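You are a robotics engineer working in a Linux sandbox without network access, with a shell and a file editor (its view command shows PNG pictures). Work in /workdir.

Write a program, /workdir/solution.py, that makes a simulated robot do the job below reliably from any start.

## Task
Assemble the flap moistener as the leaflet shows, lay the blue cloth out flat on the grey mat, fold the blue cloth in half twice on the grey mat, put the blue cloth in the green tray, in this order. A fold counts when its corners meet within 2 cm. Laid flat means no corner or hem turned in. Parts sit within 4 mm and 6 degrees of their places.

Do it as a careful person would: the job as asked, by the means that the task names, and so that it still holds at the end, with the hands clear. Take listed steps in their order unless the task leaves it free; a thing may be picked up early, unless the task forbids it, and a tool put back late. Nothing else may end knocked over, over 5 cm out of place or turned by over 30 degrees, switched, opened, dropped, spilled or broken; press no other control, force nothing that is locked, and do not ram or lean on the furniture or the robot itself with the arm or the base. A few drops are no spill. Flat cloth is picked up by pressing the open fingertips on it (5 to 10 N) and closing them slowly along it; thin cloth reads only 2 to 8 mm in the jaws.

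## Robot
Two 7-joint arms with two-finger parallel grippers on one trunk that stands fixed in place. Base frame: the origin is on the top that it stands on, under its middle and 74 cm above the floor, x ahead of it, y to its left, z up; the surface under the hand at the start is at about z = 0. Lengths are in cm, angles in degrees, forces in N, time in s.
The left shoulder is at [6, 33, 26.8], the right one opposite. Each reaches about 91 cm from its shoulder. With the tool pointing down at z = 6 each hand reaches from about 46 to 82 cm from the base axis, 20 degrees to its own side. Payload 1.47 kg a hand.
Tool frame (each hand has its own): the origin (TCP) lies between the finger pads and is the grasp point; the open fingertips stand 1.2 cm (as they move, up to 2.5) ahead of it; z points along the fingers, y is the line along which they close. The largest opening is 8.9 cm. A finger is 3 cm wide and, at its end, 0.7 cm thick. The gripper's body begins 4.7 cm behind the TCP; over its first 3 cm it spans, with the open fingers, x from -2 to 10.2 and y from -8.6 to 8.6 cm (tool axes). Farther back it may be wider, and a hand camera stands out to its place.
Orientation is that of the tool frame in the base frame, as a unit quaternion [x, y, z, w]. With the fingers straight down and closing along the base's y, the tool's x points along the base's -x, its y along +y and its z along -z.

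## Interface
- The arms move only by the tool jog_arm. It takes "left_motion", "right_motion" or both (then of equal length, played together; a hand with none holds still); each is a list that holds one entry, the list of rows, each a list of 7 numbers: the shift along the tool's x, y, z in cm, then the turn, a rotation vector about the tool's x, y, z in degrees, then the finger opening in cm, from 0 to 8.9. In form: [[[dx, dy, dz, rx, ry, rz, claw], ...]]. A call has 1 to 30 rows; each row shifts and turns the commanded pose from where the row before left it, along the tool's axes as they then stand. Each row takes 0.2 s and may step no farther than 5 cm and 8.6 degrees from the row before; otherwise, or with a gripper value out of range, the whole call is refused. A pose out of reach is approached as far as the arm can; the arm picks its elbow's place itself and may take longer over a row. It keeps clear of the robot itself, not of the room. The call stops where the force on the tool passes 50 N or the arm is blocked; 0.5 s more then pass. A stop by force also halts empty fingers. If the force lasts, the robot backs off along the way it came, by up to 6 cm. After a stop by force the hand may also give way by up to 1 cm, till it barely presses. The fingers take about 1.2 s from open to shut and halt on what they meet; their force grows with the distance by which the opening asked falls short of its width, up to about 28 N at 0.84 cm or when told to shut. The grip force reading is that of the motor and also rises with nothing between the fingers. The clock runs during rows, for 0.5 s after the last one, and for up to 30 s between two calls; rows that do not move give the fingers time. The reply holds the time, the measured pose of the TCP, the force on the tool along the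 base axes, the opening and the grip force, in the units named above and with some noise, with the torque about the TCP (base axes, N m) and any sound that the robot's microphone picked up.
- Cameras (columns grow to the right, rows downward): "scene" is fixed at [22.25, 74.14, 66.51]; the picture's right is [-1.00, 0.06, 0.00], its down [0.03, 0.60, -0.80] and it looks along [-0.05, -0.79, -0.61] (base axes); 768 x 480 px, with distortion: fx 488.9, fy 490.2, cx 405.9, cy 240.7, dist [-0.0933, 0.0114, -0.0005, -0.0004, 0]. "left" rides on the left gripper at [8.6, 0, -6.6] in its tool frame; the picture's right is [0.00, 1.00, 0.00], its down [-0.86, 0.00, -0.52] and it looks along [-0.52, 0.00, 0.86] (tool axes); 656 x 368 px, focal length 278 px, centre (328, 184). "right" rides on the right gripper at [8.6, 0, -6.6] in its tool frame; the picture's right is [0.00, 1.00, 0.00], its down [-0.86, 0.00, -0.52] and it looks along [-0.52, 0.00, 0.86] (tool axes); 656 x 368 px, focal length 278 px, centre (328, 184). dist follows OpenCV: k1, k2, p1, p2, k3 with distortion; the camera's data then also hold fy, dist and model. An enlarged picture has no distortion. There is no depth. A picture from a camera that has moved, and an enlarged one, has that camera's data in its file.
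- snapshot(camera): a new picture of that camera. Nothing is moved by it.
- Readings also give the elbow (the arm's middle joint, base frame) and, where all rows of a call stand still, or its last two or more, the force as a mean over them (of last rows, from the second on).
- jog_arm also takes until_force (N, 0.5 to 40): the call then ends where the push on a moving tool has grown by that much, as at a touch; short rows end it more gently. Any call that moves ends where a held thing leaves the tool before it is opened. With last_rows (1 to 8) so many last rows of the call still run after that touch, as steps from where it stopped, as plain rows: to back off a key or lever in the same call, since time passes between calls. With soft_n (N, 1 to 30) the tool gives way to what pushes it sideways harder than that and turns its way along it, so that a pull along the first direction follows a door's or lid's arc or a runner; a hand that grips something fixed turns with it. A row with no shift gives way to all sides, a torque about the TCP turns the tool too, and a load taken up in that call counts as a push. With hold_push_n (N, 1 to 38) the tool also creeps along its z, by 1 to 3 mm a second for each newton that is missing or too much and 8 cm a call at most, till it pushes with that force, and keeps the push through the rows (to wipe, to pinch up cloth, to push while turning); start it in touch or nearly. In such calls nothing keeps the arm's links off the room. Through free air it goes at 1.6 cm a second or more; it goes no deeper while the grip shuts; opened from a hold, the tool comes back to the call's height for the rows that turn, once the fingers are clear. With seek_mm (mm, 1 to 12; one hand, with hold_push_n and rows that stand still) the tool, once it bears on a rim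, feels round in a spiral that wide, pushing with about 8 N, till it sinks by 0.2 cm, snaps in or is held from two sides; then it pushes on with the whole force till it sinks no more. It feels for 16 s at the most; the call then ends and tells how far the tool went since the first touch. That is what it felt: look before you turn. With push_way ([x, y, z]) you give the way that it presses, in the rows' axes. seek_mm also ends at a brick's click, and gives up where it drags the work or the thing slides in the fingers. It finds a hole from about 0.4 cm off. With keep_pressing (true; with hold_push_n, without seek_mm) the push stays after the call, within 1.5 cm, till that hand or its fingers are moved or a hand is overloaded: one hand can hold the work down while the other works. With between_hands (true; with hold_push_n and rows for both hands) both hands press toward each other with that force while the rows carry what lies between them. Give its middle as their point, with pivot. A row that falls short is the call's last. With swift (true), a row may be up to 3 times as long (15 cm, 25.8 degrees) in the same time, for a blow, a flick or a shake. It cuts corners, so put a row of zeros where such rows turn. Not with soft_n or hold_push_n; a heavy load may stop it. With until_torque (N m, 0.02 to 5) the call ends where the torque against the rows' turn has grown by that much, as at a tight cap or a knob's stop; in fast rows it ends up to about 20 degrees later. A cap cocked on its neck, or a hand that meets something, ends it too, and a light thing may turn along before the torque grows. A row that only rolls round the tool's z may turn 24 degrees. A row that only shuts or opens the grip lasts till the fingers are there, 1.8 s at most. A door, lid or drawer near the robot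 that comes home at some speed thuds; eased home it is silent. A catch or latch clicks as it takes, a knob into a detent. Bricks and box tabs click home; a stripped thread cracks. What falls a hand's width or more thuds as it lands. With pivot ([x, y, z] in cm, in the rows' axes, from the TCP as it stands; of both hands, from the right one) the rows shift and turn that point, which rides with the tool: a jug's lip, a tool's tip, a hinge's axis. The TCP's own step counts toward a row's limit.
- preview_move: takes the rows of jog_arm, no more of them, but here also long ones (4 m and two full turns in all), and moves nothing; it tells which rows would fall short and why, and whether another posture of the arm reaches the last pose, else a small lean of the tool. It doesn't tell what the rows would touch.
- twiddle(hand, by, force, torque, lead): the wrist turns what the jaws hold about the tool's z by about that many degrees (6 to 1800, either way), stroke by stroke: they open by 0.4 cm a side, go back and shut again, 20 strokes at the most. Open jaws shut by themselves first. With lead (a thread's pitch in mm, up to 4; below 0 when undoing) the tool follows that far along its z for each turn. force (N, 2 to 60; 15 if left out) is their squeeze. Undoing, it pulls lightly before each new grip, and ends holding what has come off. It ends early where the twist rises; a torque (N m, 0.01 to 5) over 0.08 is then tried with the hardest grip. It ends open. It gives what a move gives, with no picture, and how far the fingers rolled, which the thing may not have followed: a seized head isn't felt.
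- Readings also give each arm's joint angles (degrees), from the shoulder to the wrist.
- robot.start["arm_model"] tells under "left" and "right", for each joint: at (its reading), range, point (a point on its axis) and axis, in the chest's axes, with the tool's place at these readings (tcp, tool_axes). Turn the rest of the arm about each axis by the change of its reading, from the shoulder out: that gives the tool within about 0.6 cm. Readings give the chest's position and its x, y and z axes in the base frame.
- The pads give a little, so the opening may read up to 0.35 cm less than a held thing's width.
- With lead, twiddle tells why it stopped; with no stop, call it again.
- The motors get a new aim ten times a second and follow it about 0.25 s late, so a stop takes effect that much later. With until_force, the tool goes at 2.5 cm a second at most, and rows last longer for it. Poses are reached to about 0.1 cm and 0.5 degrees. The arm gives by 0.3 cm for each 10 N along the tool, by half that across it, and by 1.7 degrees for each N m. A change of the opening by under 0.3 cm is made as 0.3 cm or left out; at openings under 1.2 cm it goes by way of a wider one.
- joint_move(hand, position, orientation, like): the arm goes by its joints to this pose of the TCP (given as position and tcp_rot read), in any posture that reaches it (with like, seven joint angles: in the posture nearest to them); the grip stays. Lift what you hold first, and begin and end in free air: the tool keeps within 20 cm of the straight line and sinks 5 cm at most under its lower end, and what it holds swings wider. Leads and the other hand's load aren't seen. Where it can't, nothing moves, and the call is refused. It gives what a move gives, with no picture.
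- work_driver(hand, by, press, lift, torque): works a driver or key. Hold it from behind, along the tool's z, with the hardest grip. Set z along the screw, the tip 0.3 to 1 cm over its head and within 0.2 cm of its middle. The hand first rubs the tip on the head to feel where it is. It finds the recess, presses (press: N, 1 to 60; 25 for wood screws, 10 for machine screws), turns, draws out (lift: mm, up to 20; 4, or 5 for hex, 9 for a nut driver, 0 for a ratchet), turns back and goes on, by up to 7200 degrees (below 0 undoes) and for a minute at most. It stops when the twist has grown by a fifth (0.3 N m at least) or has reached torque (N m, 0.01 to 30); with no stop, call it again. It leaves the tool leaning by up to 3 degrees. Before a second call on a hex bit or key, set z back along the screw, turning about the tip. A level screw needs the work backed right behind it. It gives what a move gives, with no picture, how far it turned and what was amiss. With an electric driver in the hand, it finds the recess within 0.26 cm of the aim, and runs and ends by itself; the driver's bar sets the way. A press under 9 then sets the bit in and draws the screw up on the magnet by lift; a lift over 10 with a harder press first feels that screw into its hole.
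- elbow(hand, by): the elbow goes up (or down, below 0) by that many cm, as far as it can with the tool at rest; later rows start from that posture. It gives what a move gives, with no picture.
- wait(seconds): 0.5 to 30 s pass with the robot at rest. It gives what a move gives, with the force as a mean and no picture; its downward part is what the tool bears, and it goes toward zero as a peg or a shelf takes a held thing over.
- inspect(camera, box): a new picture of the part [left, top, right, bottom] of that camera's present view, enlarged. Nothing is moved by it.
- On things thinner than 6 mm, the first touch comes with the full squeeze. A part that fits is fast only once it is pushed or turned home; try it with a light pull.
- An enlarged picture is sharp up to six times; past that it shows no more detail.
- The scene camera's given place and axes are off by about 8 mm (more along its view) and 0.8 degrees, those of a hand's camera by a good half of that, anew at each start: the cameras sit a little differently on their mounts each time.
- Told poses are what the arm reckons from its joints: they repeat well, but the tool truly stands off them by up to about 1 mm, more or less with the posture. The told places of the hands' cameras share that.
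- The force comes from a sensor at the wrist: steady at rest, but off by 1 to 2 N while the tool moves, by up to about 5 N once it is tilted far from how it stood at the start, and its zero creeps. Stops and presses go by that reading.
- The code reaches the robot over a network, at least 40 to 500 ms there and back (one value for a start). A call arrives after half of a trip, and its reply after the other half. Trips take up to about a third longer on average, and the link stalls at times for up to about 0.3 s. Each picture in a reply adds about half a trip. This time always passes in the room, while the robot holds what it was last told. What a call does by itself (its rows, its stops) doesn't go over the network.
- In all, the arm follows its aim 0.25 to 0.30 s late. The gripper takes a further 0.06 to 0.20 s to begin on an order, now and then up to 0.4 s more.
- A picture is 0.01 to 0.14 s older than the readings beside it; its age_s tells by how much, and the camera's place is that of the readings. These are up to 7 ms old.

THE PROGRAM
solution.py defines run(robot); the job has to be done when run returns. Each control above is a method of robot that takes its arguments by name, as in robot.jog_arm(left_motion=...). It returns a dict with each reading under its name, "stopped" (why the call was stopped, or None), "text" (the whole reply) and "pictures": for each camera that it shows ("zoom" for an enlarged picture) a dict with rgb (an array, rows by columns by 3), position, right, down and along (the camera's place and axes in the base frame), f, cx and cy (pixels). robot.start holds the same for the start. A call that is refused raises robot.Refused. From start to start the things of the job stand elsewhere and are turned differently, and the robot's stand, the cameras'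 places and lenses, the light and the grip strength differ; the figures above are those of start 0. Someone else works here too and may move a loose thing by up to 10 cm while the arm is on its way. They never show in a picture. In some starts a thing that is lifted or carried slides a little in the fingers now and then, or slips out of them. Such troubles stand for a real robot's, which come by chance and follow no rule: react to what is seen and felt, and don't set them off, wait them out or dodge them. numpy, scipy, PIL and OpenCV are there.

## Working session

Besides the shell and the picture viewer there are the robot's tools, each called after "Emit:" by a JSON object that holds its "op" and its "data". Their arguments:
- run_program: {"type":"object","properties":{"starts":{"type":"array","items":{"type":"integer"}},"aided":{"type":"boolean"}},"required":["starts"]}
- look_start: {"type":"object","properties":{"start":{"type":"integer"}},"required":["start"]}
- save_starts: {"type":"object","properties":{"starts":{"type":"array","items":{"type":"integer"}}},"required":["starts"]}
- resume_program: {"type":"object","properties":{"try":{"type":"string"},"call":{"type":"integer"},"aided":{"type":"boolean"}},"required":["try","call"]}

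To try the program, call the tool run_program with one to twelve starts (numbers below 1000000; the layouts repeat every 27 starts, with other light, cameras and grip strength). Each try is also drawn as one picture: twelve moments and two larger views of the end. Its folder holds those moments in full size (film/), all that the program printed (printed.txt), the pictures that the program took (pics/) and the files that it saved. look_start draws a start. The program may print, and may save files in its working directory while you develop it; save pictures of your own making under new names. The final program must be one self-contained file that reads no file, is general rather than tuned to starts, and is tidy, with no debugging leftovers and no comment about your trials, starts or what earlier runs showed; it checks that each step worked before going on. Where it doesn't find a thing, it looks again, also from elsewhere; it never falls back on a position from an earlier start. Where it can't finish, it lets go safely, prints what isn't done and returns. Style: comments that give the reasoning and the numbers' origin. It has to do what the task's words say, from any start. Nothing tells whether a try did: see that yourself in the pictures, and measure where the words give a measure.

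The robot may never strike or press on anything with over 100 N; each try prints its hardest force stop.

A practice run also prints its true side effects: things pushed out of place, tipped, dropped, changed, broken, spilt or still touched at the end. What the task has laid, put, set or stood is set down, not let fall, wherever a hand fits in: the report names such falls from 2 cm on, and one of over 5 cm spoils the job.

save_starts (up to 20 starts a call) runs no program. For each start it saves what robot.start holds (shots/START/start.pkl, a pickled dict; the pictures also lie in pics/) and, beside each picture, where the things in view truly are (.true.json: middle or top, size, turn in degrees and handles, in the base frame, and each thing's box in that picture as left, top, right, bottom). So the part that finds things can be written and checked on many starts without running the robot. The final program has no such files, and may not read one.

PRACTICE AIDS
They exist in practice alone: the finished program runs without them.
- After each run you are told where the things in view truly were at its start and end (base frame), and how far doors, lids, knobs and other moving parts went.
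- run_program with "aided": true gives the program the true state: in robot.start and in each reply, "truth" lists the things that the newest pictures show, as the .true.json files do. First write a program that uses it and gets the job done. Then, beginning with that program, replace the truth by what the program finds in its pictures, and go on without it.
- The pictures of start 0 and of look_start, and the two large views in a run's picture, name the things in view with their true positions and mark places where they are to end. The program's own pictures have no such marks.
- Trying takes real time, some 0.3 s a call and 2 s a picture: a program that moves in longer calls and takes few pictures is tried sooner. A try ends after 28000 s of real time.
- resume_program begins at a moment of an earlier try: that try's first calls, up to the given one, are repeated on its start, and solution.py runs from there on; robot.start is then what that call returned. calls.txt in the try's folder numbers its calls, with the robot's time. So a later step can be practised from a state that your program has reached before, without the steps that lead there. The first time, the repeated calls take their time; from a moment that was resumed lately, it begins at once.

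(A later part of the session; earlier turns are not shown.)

```bash
cd /workdir/dev; cat build.sh clothlog.py full.py tail.py cl.py; wc -l devlib.py; cat devlib.py; nproc; free -m
```

```text
#!/bin/bash
cd /workdir; cat src/[a-y]_*.py dev/devlib.py "$@" > solution.py; python3 -m py_compile solution.py; date
def tc(tag):
    s = SPY[0]; t = s.T.get('blue cloth')
    if t: log(s.n, tag, 'truth', t['own_corners'], t['lies_open'], t['top_z'])
def _look(s, a, r):
    tc('look'); q = r.quad()
    pickle.dump(dict(n=SPY[0].n, loop=r.loop, corners=[(c.xy, c.angle) for c in r.corners], truth=SPY[0].T.get('blue cloth')), OUTS); OUTS.flush()
    return 'area %.2f long %.0f sides %s cut %s over %.1f hems %s' % (r.area / CLOTH_SIDE ** 2, dist(*[c.xy for c in r.ends()]), sides_of(q), np.array([-r.depth(c) for c in q]), s.overhang(q), [round(h[0], 2) for h in r.hems()[:3]])
OUTS = open('outs.pkl', 'wb')
_wrap(ClothHands, 'look', _look)
_wrap(Spreader, 'stretch', lambda s, a, r: '%.1f %s %s' % (r, s.arms[0].force, s.arms[1].force))
_wrap(Spreader, 'spread', lambda s, a, r: '%s %s %s' % (round(a[3].width), a[4], r))
_wrap(Spreader, 'trail', lambda s, a, r: '')
_rel = ClothHands.release
def _release(s, *a):
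    log(SPY[0].n, 'release', *['%s %s %d %.2f' % (x.name[0], x.tips(), side_of(x.r), x.opening) for x in a[0]]); _rel(s, *a)
ClothHands.release = _release
def cloth_job(robot):
    robot = Spy(robot); rig = Rig(robot)
    mat, views = survey(rig)
    pickle.dump({h: rig.arms[h].mount for h in HANDS}, open('mounts.pkl', 'wb'))
    tray = find_tray(rig, views)
    job = Assembly(rig, mat, views)
    b = patch(views, navy, 0.9, 3.3, 70)
    pickle.dump((mat, rig.obstacles.keys().__repr__()), open('mat.pkl', 'wb'))
    pickle.dump({n: (type(o).__name__, o.__dict__) for n, o in rig.obstacles.items()}, open('room.pkl', 'wb'))
    return rig, Folder(rig, mat, b.centre), tray
_wrap(ClothHands, 'pinch', lambda s, a, r: ' '.join('%s %.2f' % (x.name[0], x.opening) for x in a[0]))
_wrap(ClothHands, 'slide', lambda s, a, r: '%s -> %s by %.0f' % (a[0].centre.round(), a[1].round(), a[2]))
_wrap(ClothHands, 'cure', lambda s, a, r: '%s cut %.1f %s' % (a[1].round(), -a[0].depth(a[1]), r))
def Kc(): return np.array(SPY[0].T['blue cloth']['own_corners'])
def report(tag, folds):
    if 'blue cloth' not in SPY[0].T: return
    k = Kc(); D = np.linalg.norm(k[:, None] - k[None], axis=2); X = np.linalg.norm(k[:, None, :2] - k[None, :, :2], axis=2)
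    if folds == 2: log('  ##', tag, 'D %.1f xy %.1f' % (D.max(), X.max()))
    elif folds == 1:
        ps = min((((0, 1), (2, 3)), ((0, 3), (1, 2))), key=lambda ps: D[ps[0]] + D[ps[1]]); log('  ##', tag, 'D', *['%.1f (xy %.1f)' % (D[p], X[p]) for p in ps])
_l2 = ClothHands.look
def _look2(s, *a):
    r = _l2(s, *a)
    if getattr(s, 'ways', None): report('folds %d carried %d ways %s misfit %.1f' % (len(s.ways), s.carried, [round(heading(w)) for w in s.ways], s.misfit(r)), len(s.ways))
    return r
ClothHands.look = _look2
_wrap(Folder, 'fold', lambda s, a, r: 'toward %.0f lean %s' % (heading(a[3]), [np.round(np.degrees(a[1][7][x][1][:2, 2] @ np.array([a[3], left_of(a[3])]).T * -1)) for x in s.arms]))
_wrap(Folder, 'carry', lambda s, a, r: '')
_wrap(Folder, 'halve', lambda s, a, r: 'bed %s %d' % (a[3][1][1].round(), a[3][1][2]))
_wrap(ClothHands, 'stroke', lambda s, a, r: 'K %s' % r if s.ways else None)
_wrap(Folder, 'plan_next', lambda s, a, r: None if a[2] != -2.5 or sys._getframe(2).f_code.co_name != 'step' else '%.2f' % r[0])
import sys
_wrap(Folder, 'left_behind', lambda s, a, r: '%s z %s' % (r, Kc()[:, 2]) if 'blue cloth' in SPY[0].T else str(r))
_l3 = ClothHands.look
def _look3(s, *a):
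    o = _l3(s, *a)
    if o.area / CLOTH_SIDE ** 2 > 0.88 and 'blue cloth' in SPY[0].T:
        K = Kc(); st = []
        for j in range(4):
            q = min(o.quad(), key=lambda q: dist(q, K[j, :2])); cut, i, z = -o.depth(q), (K[j, :2] - q) @ unit(o.centre - q), K[j, 2]
            kind = 'ok' if cut < 1.05 and i < 1.6 else 'under' if z < 0.2 and i > 2.2 else 'up' if z >= 0.2 and i > cut + 0.4 else 'pleat'
            if kind != 'ok': st.append('%d:%s %.1f/%.1f/%.1f' % (j, kind, cut, i, z))
        log('  ## flat', *st)
    return o
ClothHands.look = _look3
_survey = survey
def survey(rig):
    mat, views = _survey(rig); RIG.append((rig, mat))
    pickle.dump({h: rig.arms[h].mount for h in HANDS}, open('mounts.pkl', 'wb'))
    return mat, views
RIG = []
_pa = Folder.put_away
def _put_away(s):
    pickle.dump((s.mat, ''), open('mat.pkl', 'wb'))
    pickle.dump({n: (type(o).__name__, o.__dict__) for n, o in s.rig.obstacles.items()}, open('room.pkl', 'wb'))
    log(SPY[0].n, 'CLOTH BEGINS', SPY[0].last['time_s']); _pa(s)
Folder.put_away = _put_away
_run = run
def run(robot):
    _run(Spy(robot))
run = guarded(run)
import sys,re
for r in sys.argv[1:]:
    print('\n==',r); on=False
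    for l in open(f'/workdir/runs/{r}/log.txt'):
        on|='CLOTH BEGINS' in l
        if not on or ' release ' in l: continue
        l=re.sub(r' +',' ',l.rstrip())
        if 'look truth' in l: tr=l.split(']] ')[1].split()[0]; continue
        if 'still_there True' in l or 'left_behind' in l and ' 0.00' in l or ' stretch ' in l and 0: continue
        l=re.sub(r" pinch (.*)",lambda m:" p "+m[1],l); l=re.sub(r"cure \[(.*?)\] cut (\S+) try (\d+) (\w)\w+",r"c\3:\2\4",l); l=l.replace("the cloth ","");         l=re.sub(r'(stretch \S+) .*',r'\1',l); l=re.sub(r'stroke \[.*\] \S+ (\w)\w+',r's\1',l); l=re.sub(r'spread (\d+) (\w)\w+ (\w)\w+.*',r'spread\1\2\3',l); l=l.replace('; looking again','').replace('PRINT cloth: ','!').replace('array','')
        m=re.search(r' pinched (\w)\w+ \+(\S+) .* o (\S+) f',l)
        if m:
            if float(m[3])<0.15 or m[2]!='0.0': print(' | p',m[1],m[2],m[3],end='')
            continue
        l=re.sub(r' hems \[.*','',l); l=re.sub(r'(\.\d)\d+',r'\1',l) if 'look area' not in l else l[:l.index(' long')]+re.sub(r'(\.\d)\d+',r'\1',l[l.index(' long'):])+' T'+tr
        if 'look area' in l and float(l.split()[3])<0.85 and abs(float(l.split()[3])-0.5)>0.04 and abs(float(l.split()[3])-0.26)>0.025: l=l[:l.index(' sides')]
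        l=l.replace('look area ','A').replace('[ ','[').replace(' ]',']')[:130]; print(('\n'+l) if ' A' in l[:6] and l[0].isdigit() else ' | '+re.sub(r'^\d+ ','',l).strip(),end='')
71 devlib.py
# ---- DEV ONLY ----
import builtins, pickle, time
_log = open('log.txt', 'w')
np.set_printoptions(precision=2, suppress=True, linewidth=200)
def log(*a): builtins.print(*a, file=_log, flush=True)
class Spy:
    def __init__(s, robot):
        s._r = robot; s.start = robot.start; s.Refused = robot.Refused; s.T = {}; s.n = 0; s.calls = open('spy.txt', 'w'); s.t0 = time.time(); s.note(robot.start); s.pics = []
        s.keep('start', robot.start); SPY.append(s)
    def note(s, r):
        for x in r.get('truth', []): s.T.setdefault(x['name'], {}).update(x)
        if 'left_position' in r: s.last = r
    def keep(s, tag, r):
        for c, p in r.get('pictures', {}).items():
            q = {k: v for k, v in p.items() if k != 'rgb'}; q['png'] = cv2.imencode('.png', p['rgb'][..., ::-1])[1]
            s.pics.append(dict(n=s.n, tag=tag, cam=c, pic=q, truth=r.get('truth'), read={k: v for k, v in s.last.items() if k.startswith(('left_', 'right_', 'time'))}))
            pickle.dump(s.pics[-1], open('pics.pkl', 'ab'))
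    def __getattr__(s, name):
        f = getattr(s._r, name)
        def call(**k):
            s.n += 1
            try: r = f(**k)
            except s._r.Refused as e:
                builtins.print(s.n, name, 'REFUSED', e, file=s.calls, flush=True); raise
            s.note(r); s.keep(k.get('camera', name), r)
            hs = [h for h in HANDS if h + '_motion' in k or k.get('hand') == h]
            o = {a: b for a, b in k.items() if not a.endswith('_motion') and a not in ('position', 'orientation', 'like', 'hand')}
            msg = [x[:170] for x in r['text'].split('\n') if 'left_position' in r and not x.startswith(('left_', 'right_', 'chest', 'time_s')) and 'joints allow' not in x]
            builtins.print(s.n, '%.0f' % (time.time() - s.t0), r.get('time_s', ''), name, o, *['%s%d p%s f%s o%s q%s' % (h[0].upper(), len(k[h + '_motion'][0]) if h + '_motion' in k else 0, r[h + '_position'], r[h + '_wrist_force'], r[h + '_opening'], [int(x) for x in r[h + '_joint angles']]) for h in hs if h + '_position' in r], *msg, file=s.calls, flush=True)
            return r
        return call
def truth_obstacles(rig, T):
    for n, x in T.items():
        if 'centre' in x and 'size' in x and 'cloth' not in n:
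            sz = x['size'] if n != 'white roller' else [3.8, 8.8, 4.2]
            rig.obstacles[n] = Box(x['centre'][:2], x['yaw'], sz[0], sz[1], x['foot_top_z'][1])
    if 'grey mat' in T and 'moistener leaflet' in T:
        m = np.array(T['grey mat']['top'][:2]); n = way(T['grey mat']['yaw'] + 90)
        if n @ (np.array(T['moistener leaflet']['centre'][:2]) - m) < 0: n = -n
        rig.obstacles['wall'] = Wall(m + 48.5 * n, n)
def cam_pose(eye, side, lean=0.0):
    r = hand_down(side, CAMERA_LEAN - lean)
    return np.asarray(eye, float) - r @ CAMERA_AT, r
def guarded(f):
    def run(robot):
        try: f(robot)
        except Exception as e:
            import traceback; log(traceback.format_exc()[-1200:]); builtins.print('EXC', repr(e)[:100])
    return run

def _wrap(cls, name, show):
    f = getattr(cls, name)
    def g(self, *a, **k):
        t0 = time.process_time(); r = f(self, *a, **k); m = show(self, a, r)
        if m is not None: log(SPY[0].n, name, m, '(%.0fs)' % (time.process_time() - t0) if time.process_time() - t0 > 3 else '')
        return r
    setattr(cls, name, g)
SPY = []
FITS = open('fits.pkl', 'wb')
def _fit(s, a, r):
    p = s.part; pts = s.edges(np.zeros(6))[0] @ p.r.T + p.p; u = s.view.project(pts)
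    pickle.dump(dict(n=SPY[0].n, name=p.name, share=s.share, u=u, shown=s.view.shows(u)), FITS); FITS.flush()
    return '%s %.2f %s yaw %.1f tilt %.1f moved %s' % (p.name, s.share, p.p, p.yaw, np.degrees(np.arccos(min(p.r[2, 2], 1))), (p.middle() - s.middle) @ s.axes)
_wrap(Fit, 'adopt', _fit)
_wrap(Assembly, 'take', lambda s, a, r: '%s %s pitch %s open %s' % (a[0].name, r[0].name, r[1], r[0].opening))
_wrap(Assembly, 'insert', lambda s, a, r: '%s %s' % (a[1].name, r))
_wrap(Assembly, 'in_place', lambda s, a, r: '%s %s %s' % (a[0].name, r, (a[0].p - s.seat_of(a[0])) @ s.bearer(a[0]).r))
_wrap(Assembly, 'slide', lambda s, a, r: '%s %s %s' % (a[0].name, a[1:], r))
_wrap(Assembly, 'make_room', lambda s, a, r: '')
_wrap(Assembly, 'hunt', lambda s, a, r: a[0].name)
def print(*a): log(SPY[0].n if SPY else '', 'PRINT', *a); builtins.print(*[str(x).replace('; the commanded pose is now the measured one', '').replace('; looking again', '') for x in a])
2
               total        used        free      shared  buff/cache   available
Mem:            3984         371        3439          13         407        3612
Swap:              0           0           0
```

```bash
cd /workdir/runs; ls -la 074_start6 074_start26; cat 074_start26/printed.txt | head -60
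```

```text
074_start26:
total 39060
drwxr-xr-x   4 agent agent     4096 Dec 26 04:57 .
drwxr-xr-x 187 agent agent     4096 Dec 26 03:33 ..
-rw-r--r--   1 agent agent    16460 Jan  1  1970 calls.txt
drwxr-xr-x   2 agent agent     4096 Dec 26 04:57 film
-rw-r--r--   1 agent agent  1623956 Jan  1  1970 film.png
-rw-r--r--   1 agent agent   115096 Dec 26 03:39 fits.pkl
-rw-r--r--   1 agent agent    21987 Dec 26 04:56 log.txt
-rw-r--r--   1 agent agent      177 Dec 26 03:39 mat.pkl
-rw-r--r--   1 agent agent      293 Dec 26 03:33 mounts.pkl
-rw-r--r--   1 agent agent   395652 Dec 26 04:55 outs.pkl
drwxr-xr-x   2 agent agent    12288 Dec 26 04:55 pics
-rw-r--r--   1 agent agent 37462798 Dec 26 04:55 pics.pkl
-rw-r--r--   1 agent agent      221 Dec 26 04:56 printed.txt
-rw-r--r--   1 agent agent     2387 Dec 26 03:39 room.pkl
-rw-r--r--   1 agent agent   164566 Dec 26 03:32 solution.py
-rw-r--r--   1 agent agent   110608 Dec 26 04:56 spy.txt

074_start6:
total 40344
drwxr-xr-x   4 agent agent     4096 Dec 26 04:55 .
drwxr-xr-x 187 agent agent     4096 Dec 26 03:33 ..
-rw-r--r--   1 agent agent    18063 Jan  1  1970 calls.txt
drwxr-xr-x   2 agent agent     4096 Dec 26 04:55 film
-rw-r--r--   1 agent agent  1853308 Jan  1  1970 film.png
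-rw-r--r--   1 agent agent   112653 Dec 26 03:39 fits.pkl
-rw-r--r--   1 agent agent    22375 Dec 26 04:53 log.txt
-rw-r--r--   1 agent agent      177 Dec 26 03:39 mat.pkl
-rw-r--r--   1 agent agent      293 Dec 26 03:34 mounts.pkl
-rw-r--r--   1 agent agent   402999 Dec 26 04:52 outs.pkl
drwxr-xr-x   2 agent agent    12288 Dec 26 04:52 pics
-rw-r--r--   1 agent agent 38512196 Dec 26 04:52 pics.pkl
-rw-r--r--   1 agent agent     1618 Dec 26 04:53 printed.txt
-rw-r--r--   1 agent agent     2387 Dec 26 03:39 room.pkl
-rw-r--r--   1 agent agent   164566 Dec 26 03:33 solution.py
-rw-r--r--   1 agent agent   150092 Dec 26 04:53 spy.txt
collar: the jaws did not shut on the collar
cloth: stopped in row 26 (left hand): the held thing left the tool
Giving up: the cloth is not folded in the tray.
Not done: lay the cloth flat, fold it and put it in the tray.
```

```bash
cd /workdir/dev; python3 cl.py 074_start26 | cut -c1-260
```

```text
== 074_start26
 | CLOTH BEGINS 219.6
144 A0.21 long 20 | p l 0.4 | trail (11s)
157 A0.40 long 31 | p l 0.2 | trail (4s)
168 A0.40 long 33 | p l 0.2 r 0.4 | stretch 36.4 | spread38FT
186 A0.54 long 37 | p l 0.2 r 0.2 | stretch 26.9 | spread28FT
207 A0.99 long 39 sides [28.1 28.3 28.4 28.8] cut [1.4 0.2 1.2 0.5] over 8.8 T0.97 | ## flat 1:pleat 1.2/1.4/0.1 3:up 1.4/2.2/0.9 | cure [26. 5.] cut 1.4 True | cure [54. 34.] cut 1.2 True
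221 A0.99 long 40 sides [28.2 28.3 28.2 28.6] cut [0.5 0.3 0.2 0.5] over 8.7 T0.98 | ## flat | plan_next 1.6 | slide [40. 19.] -> [30. 19.] by -1
228 A1.01 long 41 sides [28.3 28.9 28.3 28.6] cut [0.5 0.4 0.3 0.2] over 0.2 T0.97 | ## flat | plan_next 1.8 | p l 0.2 r 0.2 | halve bed [28. 19.] 134
244 A0.51 long 32 sides [14.6 28.5 14.4 28.5] cut [0.4 0.3 0.6 0.1] over -1.9 T0.5 | ## folds 1 carried 0 ways [-45] misfit 0.5 D 0.8 (xy 0.4) 0.4 (xy 0.4) | plan_next -2.5 | slide [28. 19.] -> [30. 13.] by -93
251 A0.52 long 32 sides [28.6 14.5 28.6 14.6] cut [0.2 0.7 0.2 0.4] over 0.3 T0.51 | ## folds 1 carried 0 ways [-135] misfit 0.4 D 0.8 (xy 0.3) 0.5 (xy 0.5) | plan_next 1.3 | p l 0.4 r 0.3 | left_behind False z [7.8 0.1 0.1 5.1] | fold toward -44 lean [([32., 
268 A0.26 long 21 sides [14.1 14.9 14.2 14.4] cut [0.2 0.4 0.6 0.2] over 0.1 T0.27 | ## folds 2 carried 0 ways [-133, -44] misfit 0.7 D 3.2 xy 2.6 | stroke K True
278 A0.26 long 20 sides [14.0 14.8 14.2 14.5] cut [0.2 0.3 0.5 0.3] over 0.0 T0.27 | ## folds 2 carried 0 ways [-127, -36] misfit 0.6 D 2.3 xy 1.4 | plan_next 1.8 | p r 0.6 | carry
292 A0.26 long 21 sides [14.3 14.8 14.1 15.1] cut [0.6 0.2 0.4 0.3] over 50.2 T0.27 | ## folds 2 carried 1 ways [178, -92] misfit 1.0 D 3.2 xy 2.8 | stroke K True
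299 A0.26 long 20 sides [14.3 14.8 14.1 15.3] cut [0.6 0.2 0.4 0.3] over 50.1 T0.27 | ## folds 2 carried 1 ways [174, -97] misfit 1.1 D 2.8 xy 2.4 | p r 0.1 | trail
313 A0.42 long 32 | p l 0.3 r 0.6 | stretch 25.6 | spread38FT
339 A0.57 long 32 | p l 0.1 r 0.2 | stretch 26.4 | !stopped in row 26 (left hand): the held thing left the tool; the commanded pose is now the measured one
360 A0.99 long 39 sides [28.2 28.0 28.1 29.1] cut [2.2 0.5 0.6 0.0] over 11.4 T0.97 | ## flat 1:pleat 2.2/2.4/0.6 | cure [25. 3.] cut 2.2 True
369 A0.99 long 39 sides [28.2 28.1 28.2 28.9] cut [1.1 0.6 0.6 0.0] over 11.5 T0.98 | ## flat 1:pleat 1.1/1.3/0.9 | cure [25. 3.] cut 1.1 True
378 A0.99 long 39 sides [28.2 28.1 28.2 28.9] cut [1.0 0.6 0.6 -0.0] over 11.5 T0.98 | ## flat 1:pleat 1.1/1.2/0.9 | plan_next 1.8 | slide [41. 17.] -> [30. 17.] by 6
387 A1.01 long 40 sides [28.7 28.0 28.6 28.8] cut [1.0 0.5 0.5 -0.0] over 0.4 T0.99 | ## flat 1:pleat 1.1/1.1/0.9 | plan_next 1.6 | slide [31. 17.] -> [30. 17.] by 0
394 A1.01 long 40 sides [28.5 28.0 28.9 28.9] cut [1.0 0.4 0.6 -0.] over 0.2 T0.98 | ## flat 1:pleat 1.1/1.1/0.9 | plan_next 1.8 | p l 0.2 r 0.2 | halve bed [28. 19.] 134
410 A0.51 long 32 sides [14.7 28.0 14.5 28.4] cut [0.0 1.0 0.2 0.2] over -2.4 T0.5 | ## folds 1 carried 0 ways [-45] misfit 0.5 D 0.4 (xy 0.3) 1.3 (xy 1.0) | plan_next -2.5 | slide [28. 19.] -> [30. 13.] by -91
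419 A0.51 long 32 sides [28.0 14.5 28.5 14.7] cut [0.7 0.3 0.3 0.1] over 0.7 T0.5 | ## folds 1 carried 0 ways [-135] misfit 0.5 D 0.3 (xy 0.3) 1.3 (xy 1.0) | plan_next 1.4 | p l 1.1 r 0.3 | left_behind False z [0.9 7.2 5.1 0.8] | fold toward -41 lean [([33., 1
436 A0.27 long 22 sides [17.4 15.5 13.9 13.9] cut [0.7 2.3 0.4 -0.1] over 3.3 T0.28 | ## folds 2 carried 0 ways [-132, -41] misfit 3.2 D 5.5 xy 5.5 | p l 0.3 | trail
448 A0.47 long 31 sides [15.4 27.7 12.8 28.5] cut [1.0 1.3 2.5 0.7] over -0.7 T0.46 | p l 0.1 | trail
459 A0.45 long 38 | p l 0.2 r 0.2 | stretch 38.1 | spread38FT
475 A0.48 long 39 sides [4.0 23.8 42.9 25.3] cut [-1.2 -1.4 2.1 1.9] over 12.3 T0.47 | p l 0.2 r 0.2 | stretch 24.7 | spread28FT
493 A0.96 long 40 sides [27.3 27.2 28.6 28.7] cut [1.1 0.1 2.2 0.5] over 11.2 T0.94 | ## flat 1:up 2.3/3.9/1.1 3:pleat 1.2/1.6/0.1 | cure [27. 6.] cut 1.2 True | cure [56. 31.] cut 2.3 True
506 A0.97 long 40 sides [27.2 27.2 28.8 28.6] cut [0.9 0.1 0.7 0.5] over 11.4 T0.95 | ## flat 3:pleat 1.0/1.9/0.1 | cure [26. 6.] cut 1.0 True
513 A0.97 long 40 sides [27.2 27.2 28.8 28.6] cut [0.9 0.1 0.8 0.5] over 11.4 T0.95 | ## flat 3:pleat 0.9/1.9/0.1 | plan_next 1.8 | slide [41. 19.] -> [30. 19.] by 6
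523 A0.99 long 40 sides [28.0 28.0 27.9 29.3] cut [0.5 0.7 0.0 0.8] over 0.1 T0.95 | ## flat 1:up 0.8/2.0/2.1 3:pleat 0.7/1.7/0.1 | plan_next 1.8 (4s) | p l 0.2 r 0.2 | halve bed [28. 19.] 134
539 A0.51 long 32 sides [14.4 29.6 14.4 28.2] cut [-0.0 0.7 1.6 -0.0] over -1.5 T0.5 | ## folds 1 carried 0 ways [-45] misfit 1.3 D 3.5 (xy 2.6) 1.3 (xy 1.3) | p l 0.2 r 0.2 | stretch 26.8 | spread28FT
556 A0.98 long 40 sides [27.6 27.5 28.8 29.1] cut [0.7 0.8 1.2 0.8] over 10.4 T0.97 | ## flat 1:up 1.2/2.1/2.3 | cure [55. 6.] cut 0.8 True | cure [56. 33.] cut 1.2 True | cure [27. 35.] cut 0.8 True
574 A0.99 long 40 sides [27.7 27.7 28.7 29.1] cut [0.6 0.2 0.5 0.8] over 10.2 T0.99 | ## flat | plan_next 1.6 | slide [41. 20.] -> [30. 19.] by 2
583 A1.01 long 41 sides [28.8 28.3 28.2 29.1] cut [0.7 0.5 0.1 0.6] over -0.2 T0.99 | ## flat | plan_next 1.7 | p l 0.2 r 0.2 | halve bed [28. 19.] 134
599 A0.52 long 32 sides [14.4 29.2 14.3 28.6] cut [0.2 0.4 0.8 -0.0] over -1.6 T0.51 | ## folds 1 carried 0 ways [-45] misfit 0.8 D 2.5 (xy 1.6) 0.9 (xy 0.9) | plan_next -2.5 | slide [28. 19.] -> [30. 13.] by -92
608 A0.52 long 32 sides [29.2 14.3 28.7 14.5] cut [0.4 0.8 0.1 0.3] over 0.2 T0.51 | ## folds 1 carried 0 ways [-135] misfit 0.8 D 2.5 (xy 1.7) 0.9 (xy 0.9) | plan_next 1.3 | p l 0.6 r 0.3 | left_behind False z [0.5 2.3 6.5 6.] | fold toward -44 lean [([32., 1
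625 A0.26 long 21 sides [14.6 14.2 14.4 14.5] cut [0.4 0.6 0.2 0.5] over -0.1 T0.27 | ## folds 2 carried 0 ways [-133, -44] misfit 0.5 D 3.5 xy 3.3 | stroke K True
634 A0.26 long 21 sides [14.7 14.3 14.3 14.4] cut [0.4 0.4 0.2 0.4] over 0.0 T0.27 | ## folds 2 carried 0 ways [-128, -37] misfit 0.5 D 2.3 xy 2.2 | plan_next 1.8 | p r 0.4 | carry
648 A0.25 long 21 sides [15.1 14.6 13.9 13.7] cut [0.3 0.5 0.5 0.3] over 49.7 T0.26 | ## folds 2 carried 1 ways [178, -92] misfit 0.9 D 3.0 xy 3.0 | stroke K True
655 A0.25 long 21 sides [15.3 14.5 13.9 13.8] cut [0.2 0.5 0.5 0.3] over 49.9 T0.26 | ## folds 2 carried 1 ways [180, -89] misfit 1.1 D 2.4 xy 2.2 | p r 0.3 | trail
672 A0.40 long 29 | p l 0.1 | trail
685 A0.30 long 29 | p l 0.4 | trail
698 A0.24 long 19 sides [19.3 11.1 12.9 16.4] cut [2.5 3.2 0.2 1.3] over 4.9 T0.24 | p l 0.2 | trail
713 A0.52 long 38 sides [21.7 24.1 38.5 10.9] cut [2.6 -0.9 3.1 1.1] over 3.7 T0.52 | p l 0.2 r 0.2 | stretch 37.0 | spread38FT
729 A0.48 long 38 sides [8.5 19.0 40.7 24.4] cut [-1.6 0.9 3.2 0.3] over 11.4 T0.48 | p l 0.4 r 0.2 | stretch 23.6 | spread28FT
746 A0.76 long 37 | p l 0.2 r 0.2 | stretch 25.0 | spread28FT
762 A0.99 long 41 sides [28.5 27.8 28.1 28.7] cut [1.4 0.2 0.7 0.6] over 9.9 T0.97 | ## flat 3:pleat 1.4/1.6/0.8 | cure [27. 4.] cut 1.4 True
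769 A0.99 long 41 sides [29.0 28.2 27.8 28.4] cut [0.7 1.2 0.3 0.8] over 7.8 T0.97 | ## flat 3:pleat 1.2/1.3/0.4 | cure [25. 2.] cut 1.2 True
776 A0.99 long 41 sides [28.7 28.1 28.1 28.5] cut [0.7 0.3 0.3 0.9] over 7.8 T0.97 | ## flat | plan_next 1.8 | slide [38. 17.] -> [30. 17.] by -1
783 A1.01 long 41 sides [28.6 27.9 28.8 28.7] cut [0.4 0.2 0.9 0.6] over -0.1 T0.98 | ## flat | plan_next 1.6 | p l 0.3 r 0.2 | halve bed [28. 13.] 89 | PRINT Giving up: is not folded in the tray. | PRINT Not done: lay flat, fold it and put it in the tray.
```

```bash
cd /workdir/dev; python3 cl.py 074_start9 074_start17 074_start24 | cut -c1-250 | sed -e 's/ long [0-9]*//' -e 's/ways \[[^]]*\]//' -e 's/ lean .*//' -e 's/sides \[[^]]*\] //'
```

```text
== 074_start9
 | CLOTH BEGINS 289.0
162 A0.21 | p l 0.2 | trail
174 A0.72 | p l 0.3 r 0.1 | stretch 36.7 | spread38FT
190 A0.53 cut [3.9 -0.3 3.8 0.1] over 18.0 T0.54 | p l 0.2 r 0.2 | stretch 25.4 | spread28FT
211 A0.98 cut [1.5 0.2 0.8 0.6] over 15.5 T0.97 | ## flat 3:pleat 1.6/2.0/0.1 | cure [26. 6.] cut 1.6 True | cure [56. 33.] cut 0.9 True
224 A0.99 cut [1.0 0.2 0.4 0.6] over 15.6 T0.98 | ## flat 3:pleat 1.0/1.9/0.1 | cure [26. 6.] cut 1.0 True
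231 A0.99 cut [1.0 0.2 0.4 0.6] over 15.6 T0.98 | ## flat 3:pleat 1.0/1.8/0.1 | plan_next 1.9 | slide [41. 20.] -> [25. 14.] by 3
240 A1.01 cut [1.1 0.3 0.2 0.6] over 0.0 T0.99 | ## flat 3:pleat 1.2/2.0/0.1 | cure [11. -0.] cut 1.2 True
247 A1.00 cut [1.2 0.3 0.1 0.6] over -0.0 T0.99 | ## flat 3:pleat 1.2/2.1/0.1 | cure [11. -0.] cut 1.2 True
254 A1.00 cut [1.1 0.3 0.2 0.6] over 0.0 T0.99 | ## flat 3:pleat 1.2/2.0/0.1 | plan_next 1.6 | p l 0.2 r 0.2 | halve bed [31. 8.] 179 (33s)
270 A0.51 cut [0.1 -0.1 1.3 0.4] over -1.9 T0.5 | ## folds 1 carried 0  misfit 0.7 D 1.0 (xy 0.8) 0.6 (xy 0.5) | plan_next 0.8 | p l 0.3 r 0.2 | left_behind False z [6.5 0.1 0.5 5.2] | fold toward 91
291 A0.25 cut [0.3 0.4 0.3 1.2] over -2.3 T0.26 | ## folds 2 carried 0  misfit 0.4 D 3.7 xy 3.6 | stroke K True
300 A0.26 cut [0.3 0.5 0.3 1.3] over -2.2 T0.27 | ## folds 2 carried 0  misfit 0.6 D 3.1 xy 3.1 | plan_next 1.8 | p r 0.4 | carry
314 A0.25 cut [0.1 0.2 0.2 0.4] over 46.0 T0.26 | ## folds 2 carried 1  misfit 0.4 D 2.3 xy 2.2 | stroke K True
321 A0.25 cut [0.1 0.2 0.2 0.2] over 46.1 T0.26 | ## folds 2 carried 1  misfit 0.3 D 2.0 xy 1.9 | PRINT Done.
== 074_start17
 | CLOTH BEGINS 182.0
123 A0.20 | p l 0.2 | trail
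134 A0.48 cut [1.7 1.2 1.8 4.4] over -6.5 T0.48 | p l 0.3 r 0.3 | stretch 28.6 | spread38FT
151 A0.61 | p l 0.2 r 0.2 | stretch 23.4 | spread28FT
172 A0.97 cut [0.4 0.3 1.4 0.7] over 4.0 T0.96 | ## flat 1:pleat 1.5/1.3/0.5 | cure [49. 19.] cut 1.5 True
182 A0.99 cut [0.5 0.2 0.8 0.5] over 6.9 T0.98 | ## flat | plan_next 1.9 | slide [38. 7.] -> [30. 8.] by 1
189 A1.00 cut [0.6 0.7 0.2 0.9] over -0.1 T0.99 | ## flat | plan_next 1.9 | p l 0.2 r 0.2 | halve bed [36. 8.] 179
204 A0.50 cut [0.0 0.2 1.1 -0.0] over -2.1 T0.5 | ## folds 1 carried 0  misfit 0.3 D 1.0 (xy 0.4) 0.6 (xy 0.6) | plan_next 1.0 | p l 0.4 r 1.0 (11s) | left_behind False z [0.1 1. 5.3 5.3] | fold toward 90 l
224 A0.25 cut [0.1 0.3 0.3 1.3] over -1.8 T0.26 | ## folds 2 carried 0  misfit 0.4 D 4.6 xy 4.3 | stroke K True
233 A0.26 cut [0.1 0.3 0.3 0.3] over -1.8 T0.26 | ## folds 2 carried 0  misfit 0.4 D 2.9 xy 2.1 | plan_next 1.9 | p r 0.3 | carry
247 A0.25 cut [0.0 0.3 0.1 0.4] over 46.6 T0.26 | ## folds 2 carried 1  misfit 0.5 D 3.3 xy 2.5 | stroke K True
254 A0.27 cut [0.5 0.2 0.0 1.5] over 46.4 T0.28 | ## folds 2 carried 1  misfit 2.0 D 3.1 xy 2.5 | p r 0.2 | trail (35s)
268 A0.42 | p l 0.2 | trail
279 A0.32 | p l 0.6 | trail
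292 A0.24 cut [1.6 0.7 0.4 1.5] over -3.5 T0.24 | p l 0.2 | trail
303 A0.43 | p l 0.2 r 0.2 | stretch 37.6 | spread38FT
324 A0.55 | p l 0.2 r 0.2 | stretch 24.7 | spread28FT
347 A0.94 cut [1.0 1.4 0.4 0.5] over 3.6 T0.94 | ## flat 3:up 1.4/2.1/1.4 | cure [20. -10.] cut 1.0 True | cure [49. -9.] cut 1.4 True
361 A0.95 cut [0.8 0.6 0.4 0.5] over 3.8 T0.95 | ## flat | p l 0.2 r 0.2 | stretch 24.5 | spread28TT
381 A0.98 cut [0.8 0.1 0.7 0.4] over 2.6 T0.97 | ## flat | cure [20. 19.] cut 0.8 True
388 A0.98 cut [0.3 0.1 0.7 0.4] over 2.6 T0.97 | ## flat | plan_next 1.9 | slide [34. 5.] -> [30. 6.] by -0
397 A1.00 cut [0.5 0.1 0.6 0.3] over -0.0 T0.99 | ## flat | plan_next 1.9 | p l 0.2 r 0.2 | halve bed [36. 8.] 179
412 A0.50 cut [-0.1 0.0 1.0 0.8] over -1.9 T0.49 | ## folds 1 carried 0  misfit 0.4 D 1.7 (xy 0.1) 1.7 (xy 1.7) | plan_next 0.8 | p l 0.3 r 1.1 | left_behind False z [1.8 0.1 5.5 5.8] | fold toward 89
432 A0.26 cut [0.5 0.3 0.3 1.] over -1.5 T0.27 | ## folds 2 carried 0  misfit 0.6 D 3.1 xy 2.5 | stroke K True
441 A0.26 cut [0.6 0.3 0.3 0.9] over -1.5 T0.27 | ## folds 2 carried 0  misfit 0.7 D 2.1 xy 0.9 | plan_next 1.9 | p r 0.4 | carry
455 A0.25 cut [0.9 0.1 0.2 0.3] over 46.2 T0.26 | ## folds 2 carried 1  misfit 0.7 D 2.8 xy 1.8 | stroke K True
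462 A0.25 cut [0.9 0.1 0.2 0.1] over 46.2 T0.26 | ## folds 2 carried 1  misfit 0.8 D 2.2 xy 1.8 | plan_next 1.9 | !has been moved
475 A0.25 cut [0.9 0.1 0.2 0.1] over 46.2 T0.26 | ## folds 2 carried 1  misfit 0.8 D 2.3 xy 1.9 | plan_next 1.9 | p r 0.4 | carry
488 A0.25 cut [0.6 0.0 0.3 0.4] over 46.8 T0.26 | ## folds 2 carried 1  misfit 0.5 D 2.7 xy 1.9 | stroke K True
495 A0.25 cut [0.6 0. 0.3 0.2] over 46.8 T0.26 | ## folds 2 carried 1  misfit 0.5 D 2.7 xy 1.9 | PRINT Done.
== 074_start24
 | CLOTH BEGINS 214.7
120 A0.22 | p l 0.2 | trail
133 A0.60 | p l 0.2 r 0.2 | !does not come taut
156 A0.63 | p l 0.2 r 0.2 | stretch 36.7 | spread38FT
173 A0.54 | p l 0.2 r 0.2 | stretch 24.8 | spread28FT
191 A0.98 cut [1.8 0.8 1.2 0.1] over 9.3 T0.97 | ## flat 1:pleat 1.3/1.3/0.8 3:pleat 1.8/1.9/0.1 | cure [26. 37.] cut 1.8 True | cure [26. 8.] cut 0.8 True | cure [55. 8.] cut 1.3 True
212 A1.00 cut [0.6 0.8 0.7 0.1] over 7.0 T0.98 | ## flat | plan_next 1.7 | slide [38. 24.] -> [30. 23.] by -1
223 A1.01 cut [0.7 0.5 0.2 0.5] over -0.0 T0.99 | ## flat | plan_next 1.5 (40s) | p l 0.2 r 0.2 | halve bed [32. 13.] 0
239 A0.51 cut [0.7 0. 0.0 0.8] over -2.6 T0.5 | ## folds 1 carried 0  misfit 0.5 D 0.9 (xy 0.4) 0.3 (xy 0.3) | plan_next 0.7 | p l 0.9 r 0.2 | left_behind False z [1. 0.2 5.7 6.7] | fold toward -91
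256 A0.26 cut [0.5 1.1 0.2 0.3] over -1.3 T0.26 | ## folds 2 carried 0  misfit 1.0 D 2.7 xy 2.2 | stroke K True
265 A0.26 cut [0.4 0.4 0.3 0.3] over -1.4 T0.27 | ## folds 2 carried 0  misfit 0.7 D 2.3 xy 1.9 | plan_next 1.9 | p r 0.3 | carry
279 A0.25 cut [0.6 0.1 0.0 0.4] over 49.7 T0.27 | ## folds 2 carried 1  misfit 0.6 D 1.9 xy 1.8 | stroke K True
286 A0.25 cut [0.4 0.0 0.2 0.4] over 49.7 T0.27 | ## folds 2 carried 1  misfit 0.6 D 1.9 xy 1.9 | PRINT Done.
```

```bash
cd /workdir/dev; python3 cl.py 074_start12 074_start6 | cut -c1-300 | sed -e 's/ long [0-9]*//' -e 's/ways \[[^]]*\]//' -e 's/ lean .*//' -e 's/sides \[[^]]*\] //' -e 's/; the commanded pose is now the measured one//' -e 's/| ## flat[^|]*//'
```

```text
== 074_start12
 | CLOTH BEGINS 221.1
126 A0.21 | p l 0.2 | !the left arm cannot reach its aim
144 A0.59 | p l 0.4 r 0.2 (34s) | stretch 33.8 | spread38FT
164 A0.41 | p r 0.3 | trail (3s)
188 A0.21 | p l 0.3 | trail
200 A0.45 | p r 0.9 (4s) | !the right arm cannot reach its aim
219 A0.45 | p l 0.3 r 0.2 | stretch 32.9 | spread38FT
235 A0.42 | p l 0.2 r 0.8 | stretch 26.0 | spread28FT
252 A0.95 cut [0.7 2.2 0.0 0.5] over 5.7 T0.95 | p l 0.2 r 0.2 | stretch 25.2 | spread28TT
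268 A0.96 cut [1.1 0.3 2.0 0.5] over 7.0 T0.95 | p l 0.2 r 0.2 | stretch 24.1 | spread28TT
290 A0.97 cut [1.1 0.8 0.8 2.0] over 7.3 T0.95 | cure [8. -8.] cut 1.1 True | cure [26. -29.] cut 0.9 True | cure [49. -12.] cut 0.9 True | cure [29. 10.] cut 2.1 True
313 A0.98 cut [0.6 0.3 0.6 0.8] over 6.2 T0.97 | plan_next 1.8 | slide [28. -12.] -> [21. -13.] by 5
324 A1.00 cut [0.5 0.5 0.6 0.8] over 0.1 T0.97 | plan_next 0.5 (4s) | p l 0.3 r 0.2 | halve bed [24. -8.] 45
339 A0.49 cut [0.9 0.9 0.2 0.8] over -1.6 T0.48 | ## folds 1 carried 0  misfit 0.5 D 2.4 (xy 1.6) 5.5 (xy 5.5) | plan_next -0.0 | slide [24. -8.] -> [25. -9.] by 3
346 A0.49 cut [0.7 0.8 0.3 1.0] over -1.0 T0.49 | ## folds 1 carried 0  misfit 0.4 D 2.4 (xy 1.6) 5.5 (xy 5.4) | plan_next 0.5 | p l 0.3 r 0.3 | left_behind False z [6.1 8.1 1. 0.6] | fold toward 139
363 A0.26 cut [0.6 0.9 0.3 1.1] over -1.8 T0.27 | ## folds 2 carried 0  misfit 1.6 D 5.4 xy 5.4 | stroke K True
372 A0.26 cut [0.5 0.9 0.4 0.9] over -1.6 T0.27 | ## folds 2 carried 0  misfit 1.6 D 5.3 xy 5.2 | p r 0.2 | trail
385 A0.26 cut [1.8 4.7 -0.2 0.7] over 8.5 T0.26 | p l 0.1 | !slipped out of the fingers
403 A0.48 cut [1.3 0.4 1.6 5.2] over 4.1 T0.47 | p r 0.2 | trail
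416 A0.41 | p l 0.3 r 0.2 | stretch 25.7 | spread38FT
433 A0.51 cut [1.0 2.5 -0.1 8.1] over 7.9 T0.52 | p l 0.2 r 0.2 | stretch 25.4 | spread28FT
450 A0.97 cut [0.3 1.0 1.0 0.9] over 5.7 T0.96 | cure [29. -32.] cut 1.1 True | cure [48. -11.] cut 1.1 True | cure [28. 9.] cut 0.9 True
468 A0.97 cut [0.3 0.7 0.3 0.7] over 5.7 T0.97 | plan_next 1.8 | slide [28. -12.] -> [21. -13.] by -0
481 A1.00 cut [0.3 0.5 0.4 0.6] over 0.0 T0.98 | plan_next 0.5 | p l 0.3 r 0.2 | halve bed [24. -8.] 45
496 A0.50 cut [0.4 0.8 0.0 0.0] over -1.6 T0.5 | ## folds 1 carried 0  misfit 0.8 D 1.2 (xy 1.0) 2.2 (xy 1.8) | plan_next 0.1 | p l 0.3 r 0.3 | left_behind False z [7.8 1.4 0.1 5.3] | fold toward 135
516 A0.25 cut [0.4 0.0 0.4 0.3] over -1.4 T0.26 | ## folds 2 carried 0  misfit 0.5 D 4.3 xy 4.0 | stroke K False | plan_next 1.8 | p r 1.1 | carry
530 A0.33 | ## folds 2 carried 1  misfit 13.4 D 15.4 xy 15.4 | p r 0.2 | !stopped in row 6 (right hand): the held thing left the tool
562 A0.34 | p r 0.2 | trail (8s)
575 A0.50 cut [1.4 0.0 1.7 1.7] over 10.9 T0.51 | p l 0.6 r 0.2 | !the right arm cannot reach its aim
600 A0.47 cut [3.1 2.3 0.9 1.4] over 0.2 T0.48 | p l 0.2 r 0.4 | stretch 37.6 | spread38FT
616 A0.46 cut [-0.5 0.0 2.2 1.2] over 12.5 T0.47 | p l 0.2 r 0.3 | !does not come taut
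637 A0.30 | p r 0.3 | trail
650 A0.25 cut [0.8 1.4 -0.1 4.7] over 8.8 T0.26 | p l 0.2 | trail
662 A0.28 cut [1.1 4.9 45.3 3.5] over 26.3 T0.29 | p l 0.9 | trail
676 A0.18 | p l 0.2 | trail
687 A0.25 cut [2.2 1.9 1.5 4.0] over 0.1 T0.25 | p r 0.6 | trail
704 A0.36 | p r 0.9 | trail
717 A0.46 cut [2.3 0.9 8.0 5.4] over 11.5 T0.47 | p l 0.2 r 0.7 | stretch 35.3 | spread38FT
733 A0.47 cut [-0.4 -0.3 0.5 1.8] over 9.3 T0.48 | p l 0.3 r 0.3 | stretch 22.1 | spread28FT
749 A0.48 cut [-0.0 0.9 2.6 -1.2] over 7.5 T0.49 | p l 0.6 r 0.2 | stretch 20.0 | spread28FT
766 A0.47 cut [-0.0 1.0 5. -1.6] over 9.4 T0.47 | p r 0.3 | trail
780 A0.21 | p l 0.3 | trail
791 A0.26 cut [1.6 1.7 -0.0 0.0] over -2.2 T0.27 | p r 0.2 | trail
804 A0.39 | p l 0.3 | trail
818 A0.48 cut [0.0 8.5 0.2 8.1] over 8.8 T0.47 | p l 0.8 | trail
831 A0.70 | p l 0.3 r 0.2 | stretch 29.4 | spread38FT
849 A0.59 | p l 0.2 r 0.2 | stretch 24.3 | spread28FT
866 A0.97 cut [2.5 2.2 0.3 0.4] over 6.9 T0.96 | cure [11. -13.] cut 2.5 True | cure [30. -34.] cut 2.3 True
881 A0.99 cut [2.0 0.9 0.3 0.4] over 6.8 T0.97 | cure [11. -14.] cut 2.0 True
892 A0.98 cut [2.0 0.9 0.3 0.5] over 6.6 T0.97 | p l 0.2 r 0.2 | stretch 24.9 | spread28TT
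909 A0.98 cut [0.8 2.6 0.7 0.9] over 7.7 T0.96 | cure [11. -15.] cut 0.8 True | cure [31. -35.] cut 2.7 True | cure [31. 5.] cut 1.0 True | PRINT Giving up: is not folded in the tray. | PRINT Not done: lay flat, fold it 
== 074_start6
 | CLOTH BEGINS 197.3
130 A0.23 | p l 0.2 | trail (9s)
144 A0.48 cut [0.0 4.9 5.5 4.2] over 3.2 T0.48 | p l 0.3 r 0.2 | stretch 33.2 | spread38FT
161 A0.46 cut [-0.3 4.2 0.9 0.3] over 8.8 T0.45 | p l 0.2 r 0.2 | stretch 25.1 | spread28FT
181 A0.98 cut [0.2 1.7 0.6 1.3] over 6.6 T0.97 | cure [29. -14.] cut 1.7 True | cure [28. 27.] cut 1.3 True
195 A0.98 cut [0.2 1.3 0.6 0.7] over 6.7 T0.98 | cure [29. -14.] cut 1.3 True
204 A0.99 cut [0.2 1.1 0.6 0.7] over 6.7 T0.98 | cure [29. -14.] cut 1.1 True
213 A0.99 cut [0.2 1.3 0.6 0.6] over 6.8 T0.98 | cure [29. -14.] cut 1.3 True
221 A1.00 cut [0.2 1.3 0.5 0.7] over 6.9 T0.98 | cure [29. -14.] cut 1.4 True
228 A0.99 cut [0.2 1.2 0.6 0.6] over 6.9 T0.98 | p l 0.2 r 0.2 | !does not come taut
261 A0.17 | p l 0.3 | trail
275 A0.41 | p l 0.2 | trail
287 A0.31 | p l 0.4 | trail
298 A0.39 | p l 0.2 | trail
310 A0.63 | p l 0.3 r 0.3 | stretch 32.4 | spread38FT
327 A0.46 cut [-0.3 0.9 1.5 3.2] over 11.6 T0.46 | p l 0.3 r 0.2 | !stopped in row 11 (left hand): the arm was blocked (forearm on something outside)
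349 A0.39 | !stopped in row 4 (left hand): the arm was blocked (upper arm on something outside); the commanded pose is now the measured on
359 A0.37 | p l 0.3 r 0.3 | stretch 32.8 | spread38FT
381 A0.48 cut [0.2 0.0 -1.8 6.0] over 12.9 T0.48 | !the right arm cannot make way
387 A0.47 cut [0.3 0.1 -1.8 5.9] over 12.9 T0.48 | p l 0.2 r 0.2 | !stopped in row 7 (left hand): the arm was blocked (forearm on something outside)
408 A0.42 | p l 0.3 r 0.2 | stretch 30.5 | spread38FT
425 A0.70 | p l 0.1 r 0.2 | stretch 25.4 | spread28FT
444 A0.97 cut [0.2 0.7 0.5 1.4] over 6.7 T0.96 | cure [30. 27.] cut 1.5 True
452 A0.97 cut [0.2 0.7 0.4 0.8] over 6.8 T0.96 | plan_next 1.1 | slide [29. 7.] -> [23. 11.] by 4
460 A1.00 cut [0.4 0.4 0.5 0.9] over -0.1 T0.98 | plan_next 0.9 (7s) | p l 0.2 r 0.2 | halve bed [26. 5.] 135
477 A0.50 cut [0.1 1.3 1.0 1.] over -1.8 T0.49 | ## folds 1 carried 0  misfit 1.6 D 2.4 (xy 2.4) 0.9 (xy 0.8) | p l 0.2 r 0.2 | !does not come taut
502 A0.48 cut [0.1 7.4 0.4 5.4] over 5.0 T0.46 | p l 0.2 r 0.2 | stretch 35.1 | spread38FT
519 A0.48 cut [2.0 1.8 0.0 3.0] over 14.8 T0.48 | p l 0.5 | trail
533 A0.43 | p l 0.2 | trail
546 A0.48 cut [2.7 4.5 1. 4.7] over 5.0 T0.47 | p l 0.2 r 0.2 | stretch 31.9 | spread38FT
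562 A0.53 cut [-0.0 6.3 0.3 3.1] over 13.4 T0.52 | p l 0.2 r 0.2 | !does not come taut
585 A0.46 cut [185.3 3.3 0.6 0.4] over 127.1 T0.45 | !stopped in row 4 (left hand): the arm was blocked (upper arm on something outside); the commanded pose is now the measured on
595 A0.44 | !stopped in row 4 (left hand): the arm was blocked (upper arm on something outside); the commanded pose is now the measured on
605 A0.44 | !stopped in row 2 (left hand): the arm was blocked (upper arm on something outside); the commanded pose is now the measured on
616 A0.44 | !stopped in row 2 (left hand): the arm was blocked (upper arm on something outside); the commanded pose is now the measured on
626 A0.44 | !stopped in row 2 (left hand): the arm was blocked (upper arm on something outside); the commanded pose is now the measured on
636 A0.44 | !stopped in row 2 (left hand): the arm was blocked (upper arm on something outside); the commanded pose is now the measured on
646 A0.44 | !stopped in row 2 (left hand): the arm was blocked (upper arm on something outside); the commanded pose is now the measured on
656 A0.44 | p l 0.3 r 0.2 | !does not come taut
685 A0.46 cut [0.8 2.6 0.2 2.4] over 2.4 T0.46 | p l 0.4 r 0.2 | stretch 36.3 | spread38FT
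702 A0.51 cut [2.4 0.4 0.3 3.5] over 15.4 T0.51 | !stopped in row 12 (left hand): the arm was blocked (upper arm on something outside); the commanded pose is now the measured o
710 A0.52 cut [-0.1 4.1 -0.1 5.1] over 16.9 T0.51 | !stopped in row 18 (left hand): the arm was blocked (upper arm on something outside); the commanded pose is now the measured o
723 A0.52 cut [4.1 -0.0 5.2 -0.1] over 16.9 T0.51 | !stopped in row 18 (left hand): the arm was blocked (upper arm on something outside); the commanded pose is now the measured o
741 A0.51 cut [2.6 0.5 0.1 3.3] over 15.9 T0.51 | !stopped in row 3 (left hand): the arm was blocked (upper arm on something outside); the commanded pose is now the measured on
752 A0.52 cut [3.9 0.0 5.1 -0.1] over 16.8 T0.51 | p l 0.2 | trail
766 A0.41 | p l 0.1 r 0.7 | !stopped in row 12 (left hand): the held thing left the tool
792 A0.47 cut [4.2 -0.2 -0.1 4.5] over 3.7 T0.48 | spread38FF | p l 0.3 | trail
805 A0.33 | p l 0.3 | trail
817 A0.60 | p l 0.2 r 0.3 | stretch 34.2 | spread38FT
834 A0.58 | p l 0.1 r 0.2 | stretch 24.8 | spread28FT
854 A0.93 cut [0.4 3.4 1.1 1.9] over 9.2 T0.92 | cure [32. -15.] cut 3.4 True | cure [48. 8.] cut 1.2 True | cure [28. 26.] cut 2.0 True | PRINT Giving up: is not folded in the tray. | PRINT Not do
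```

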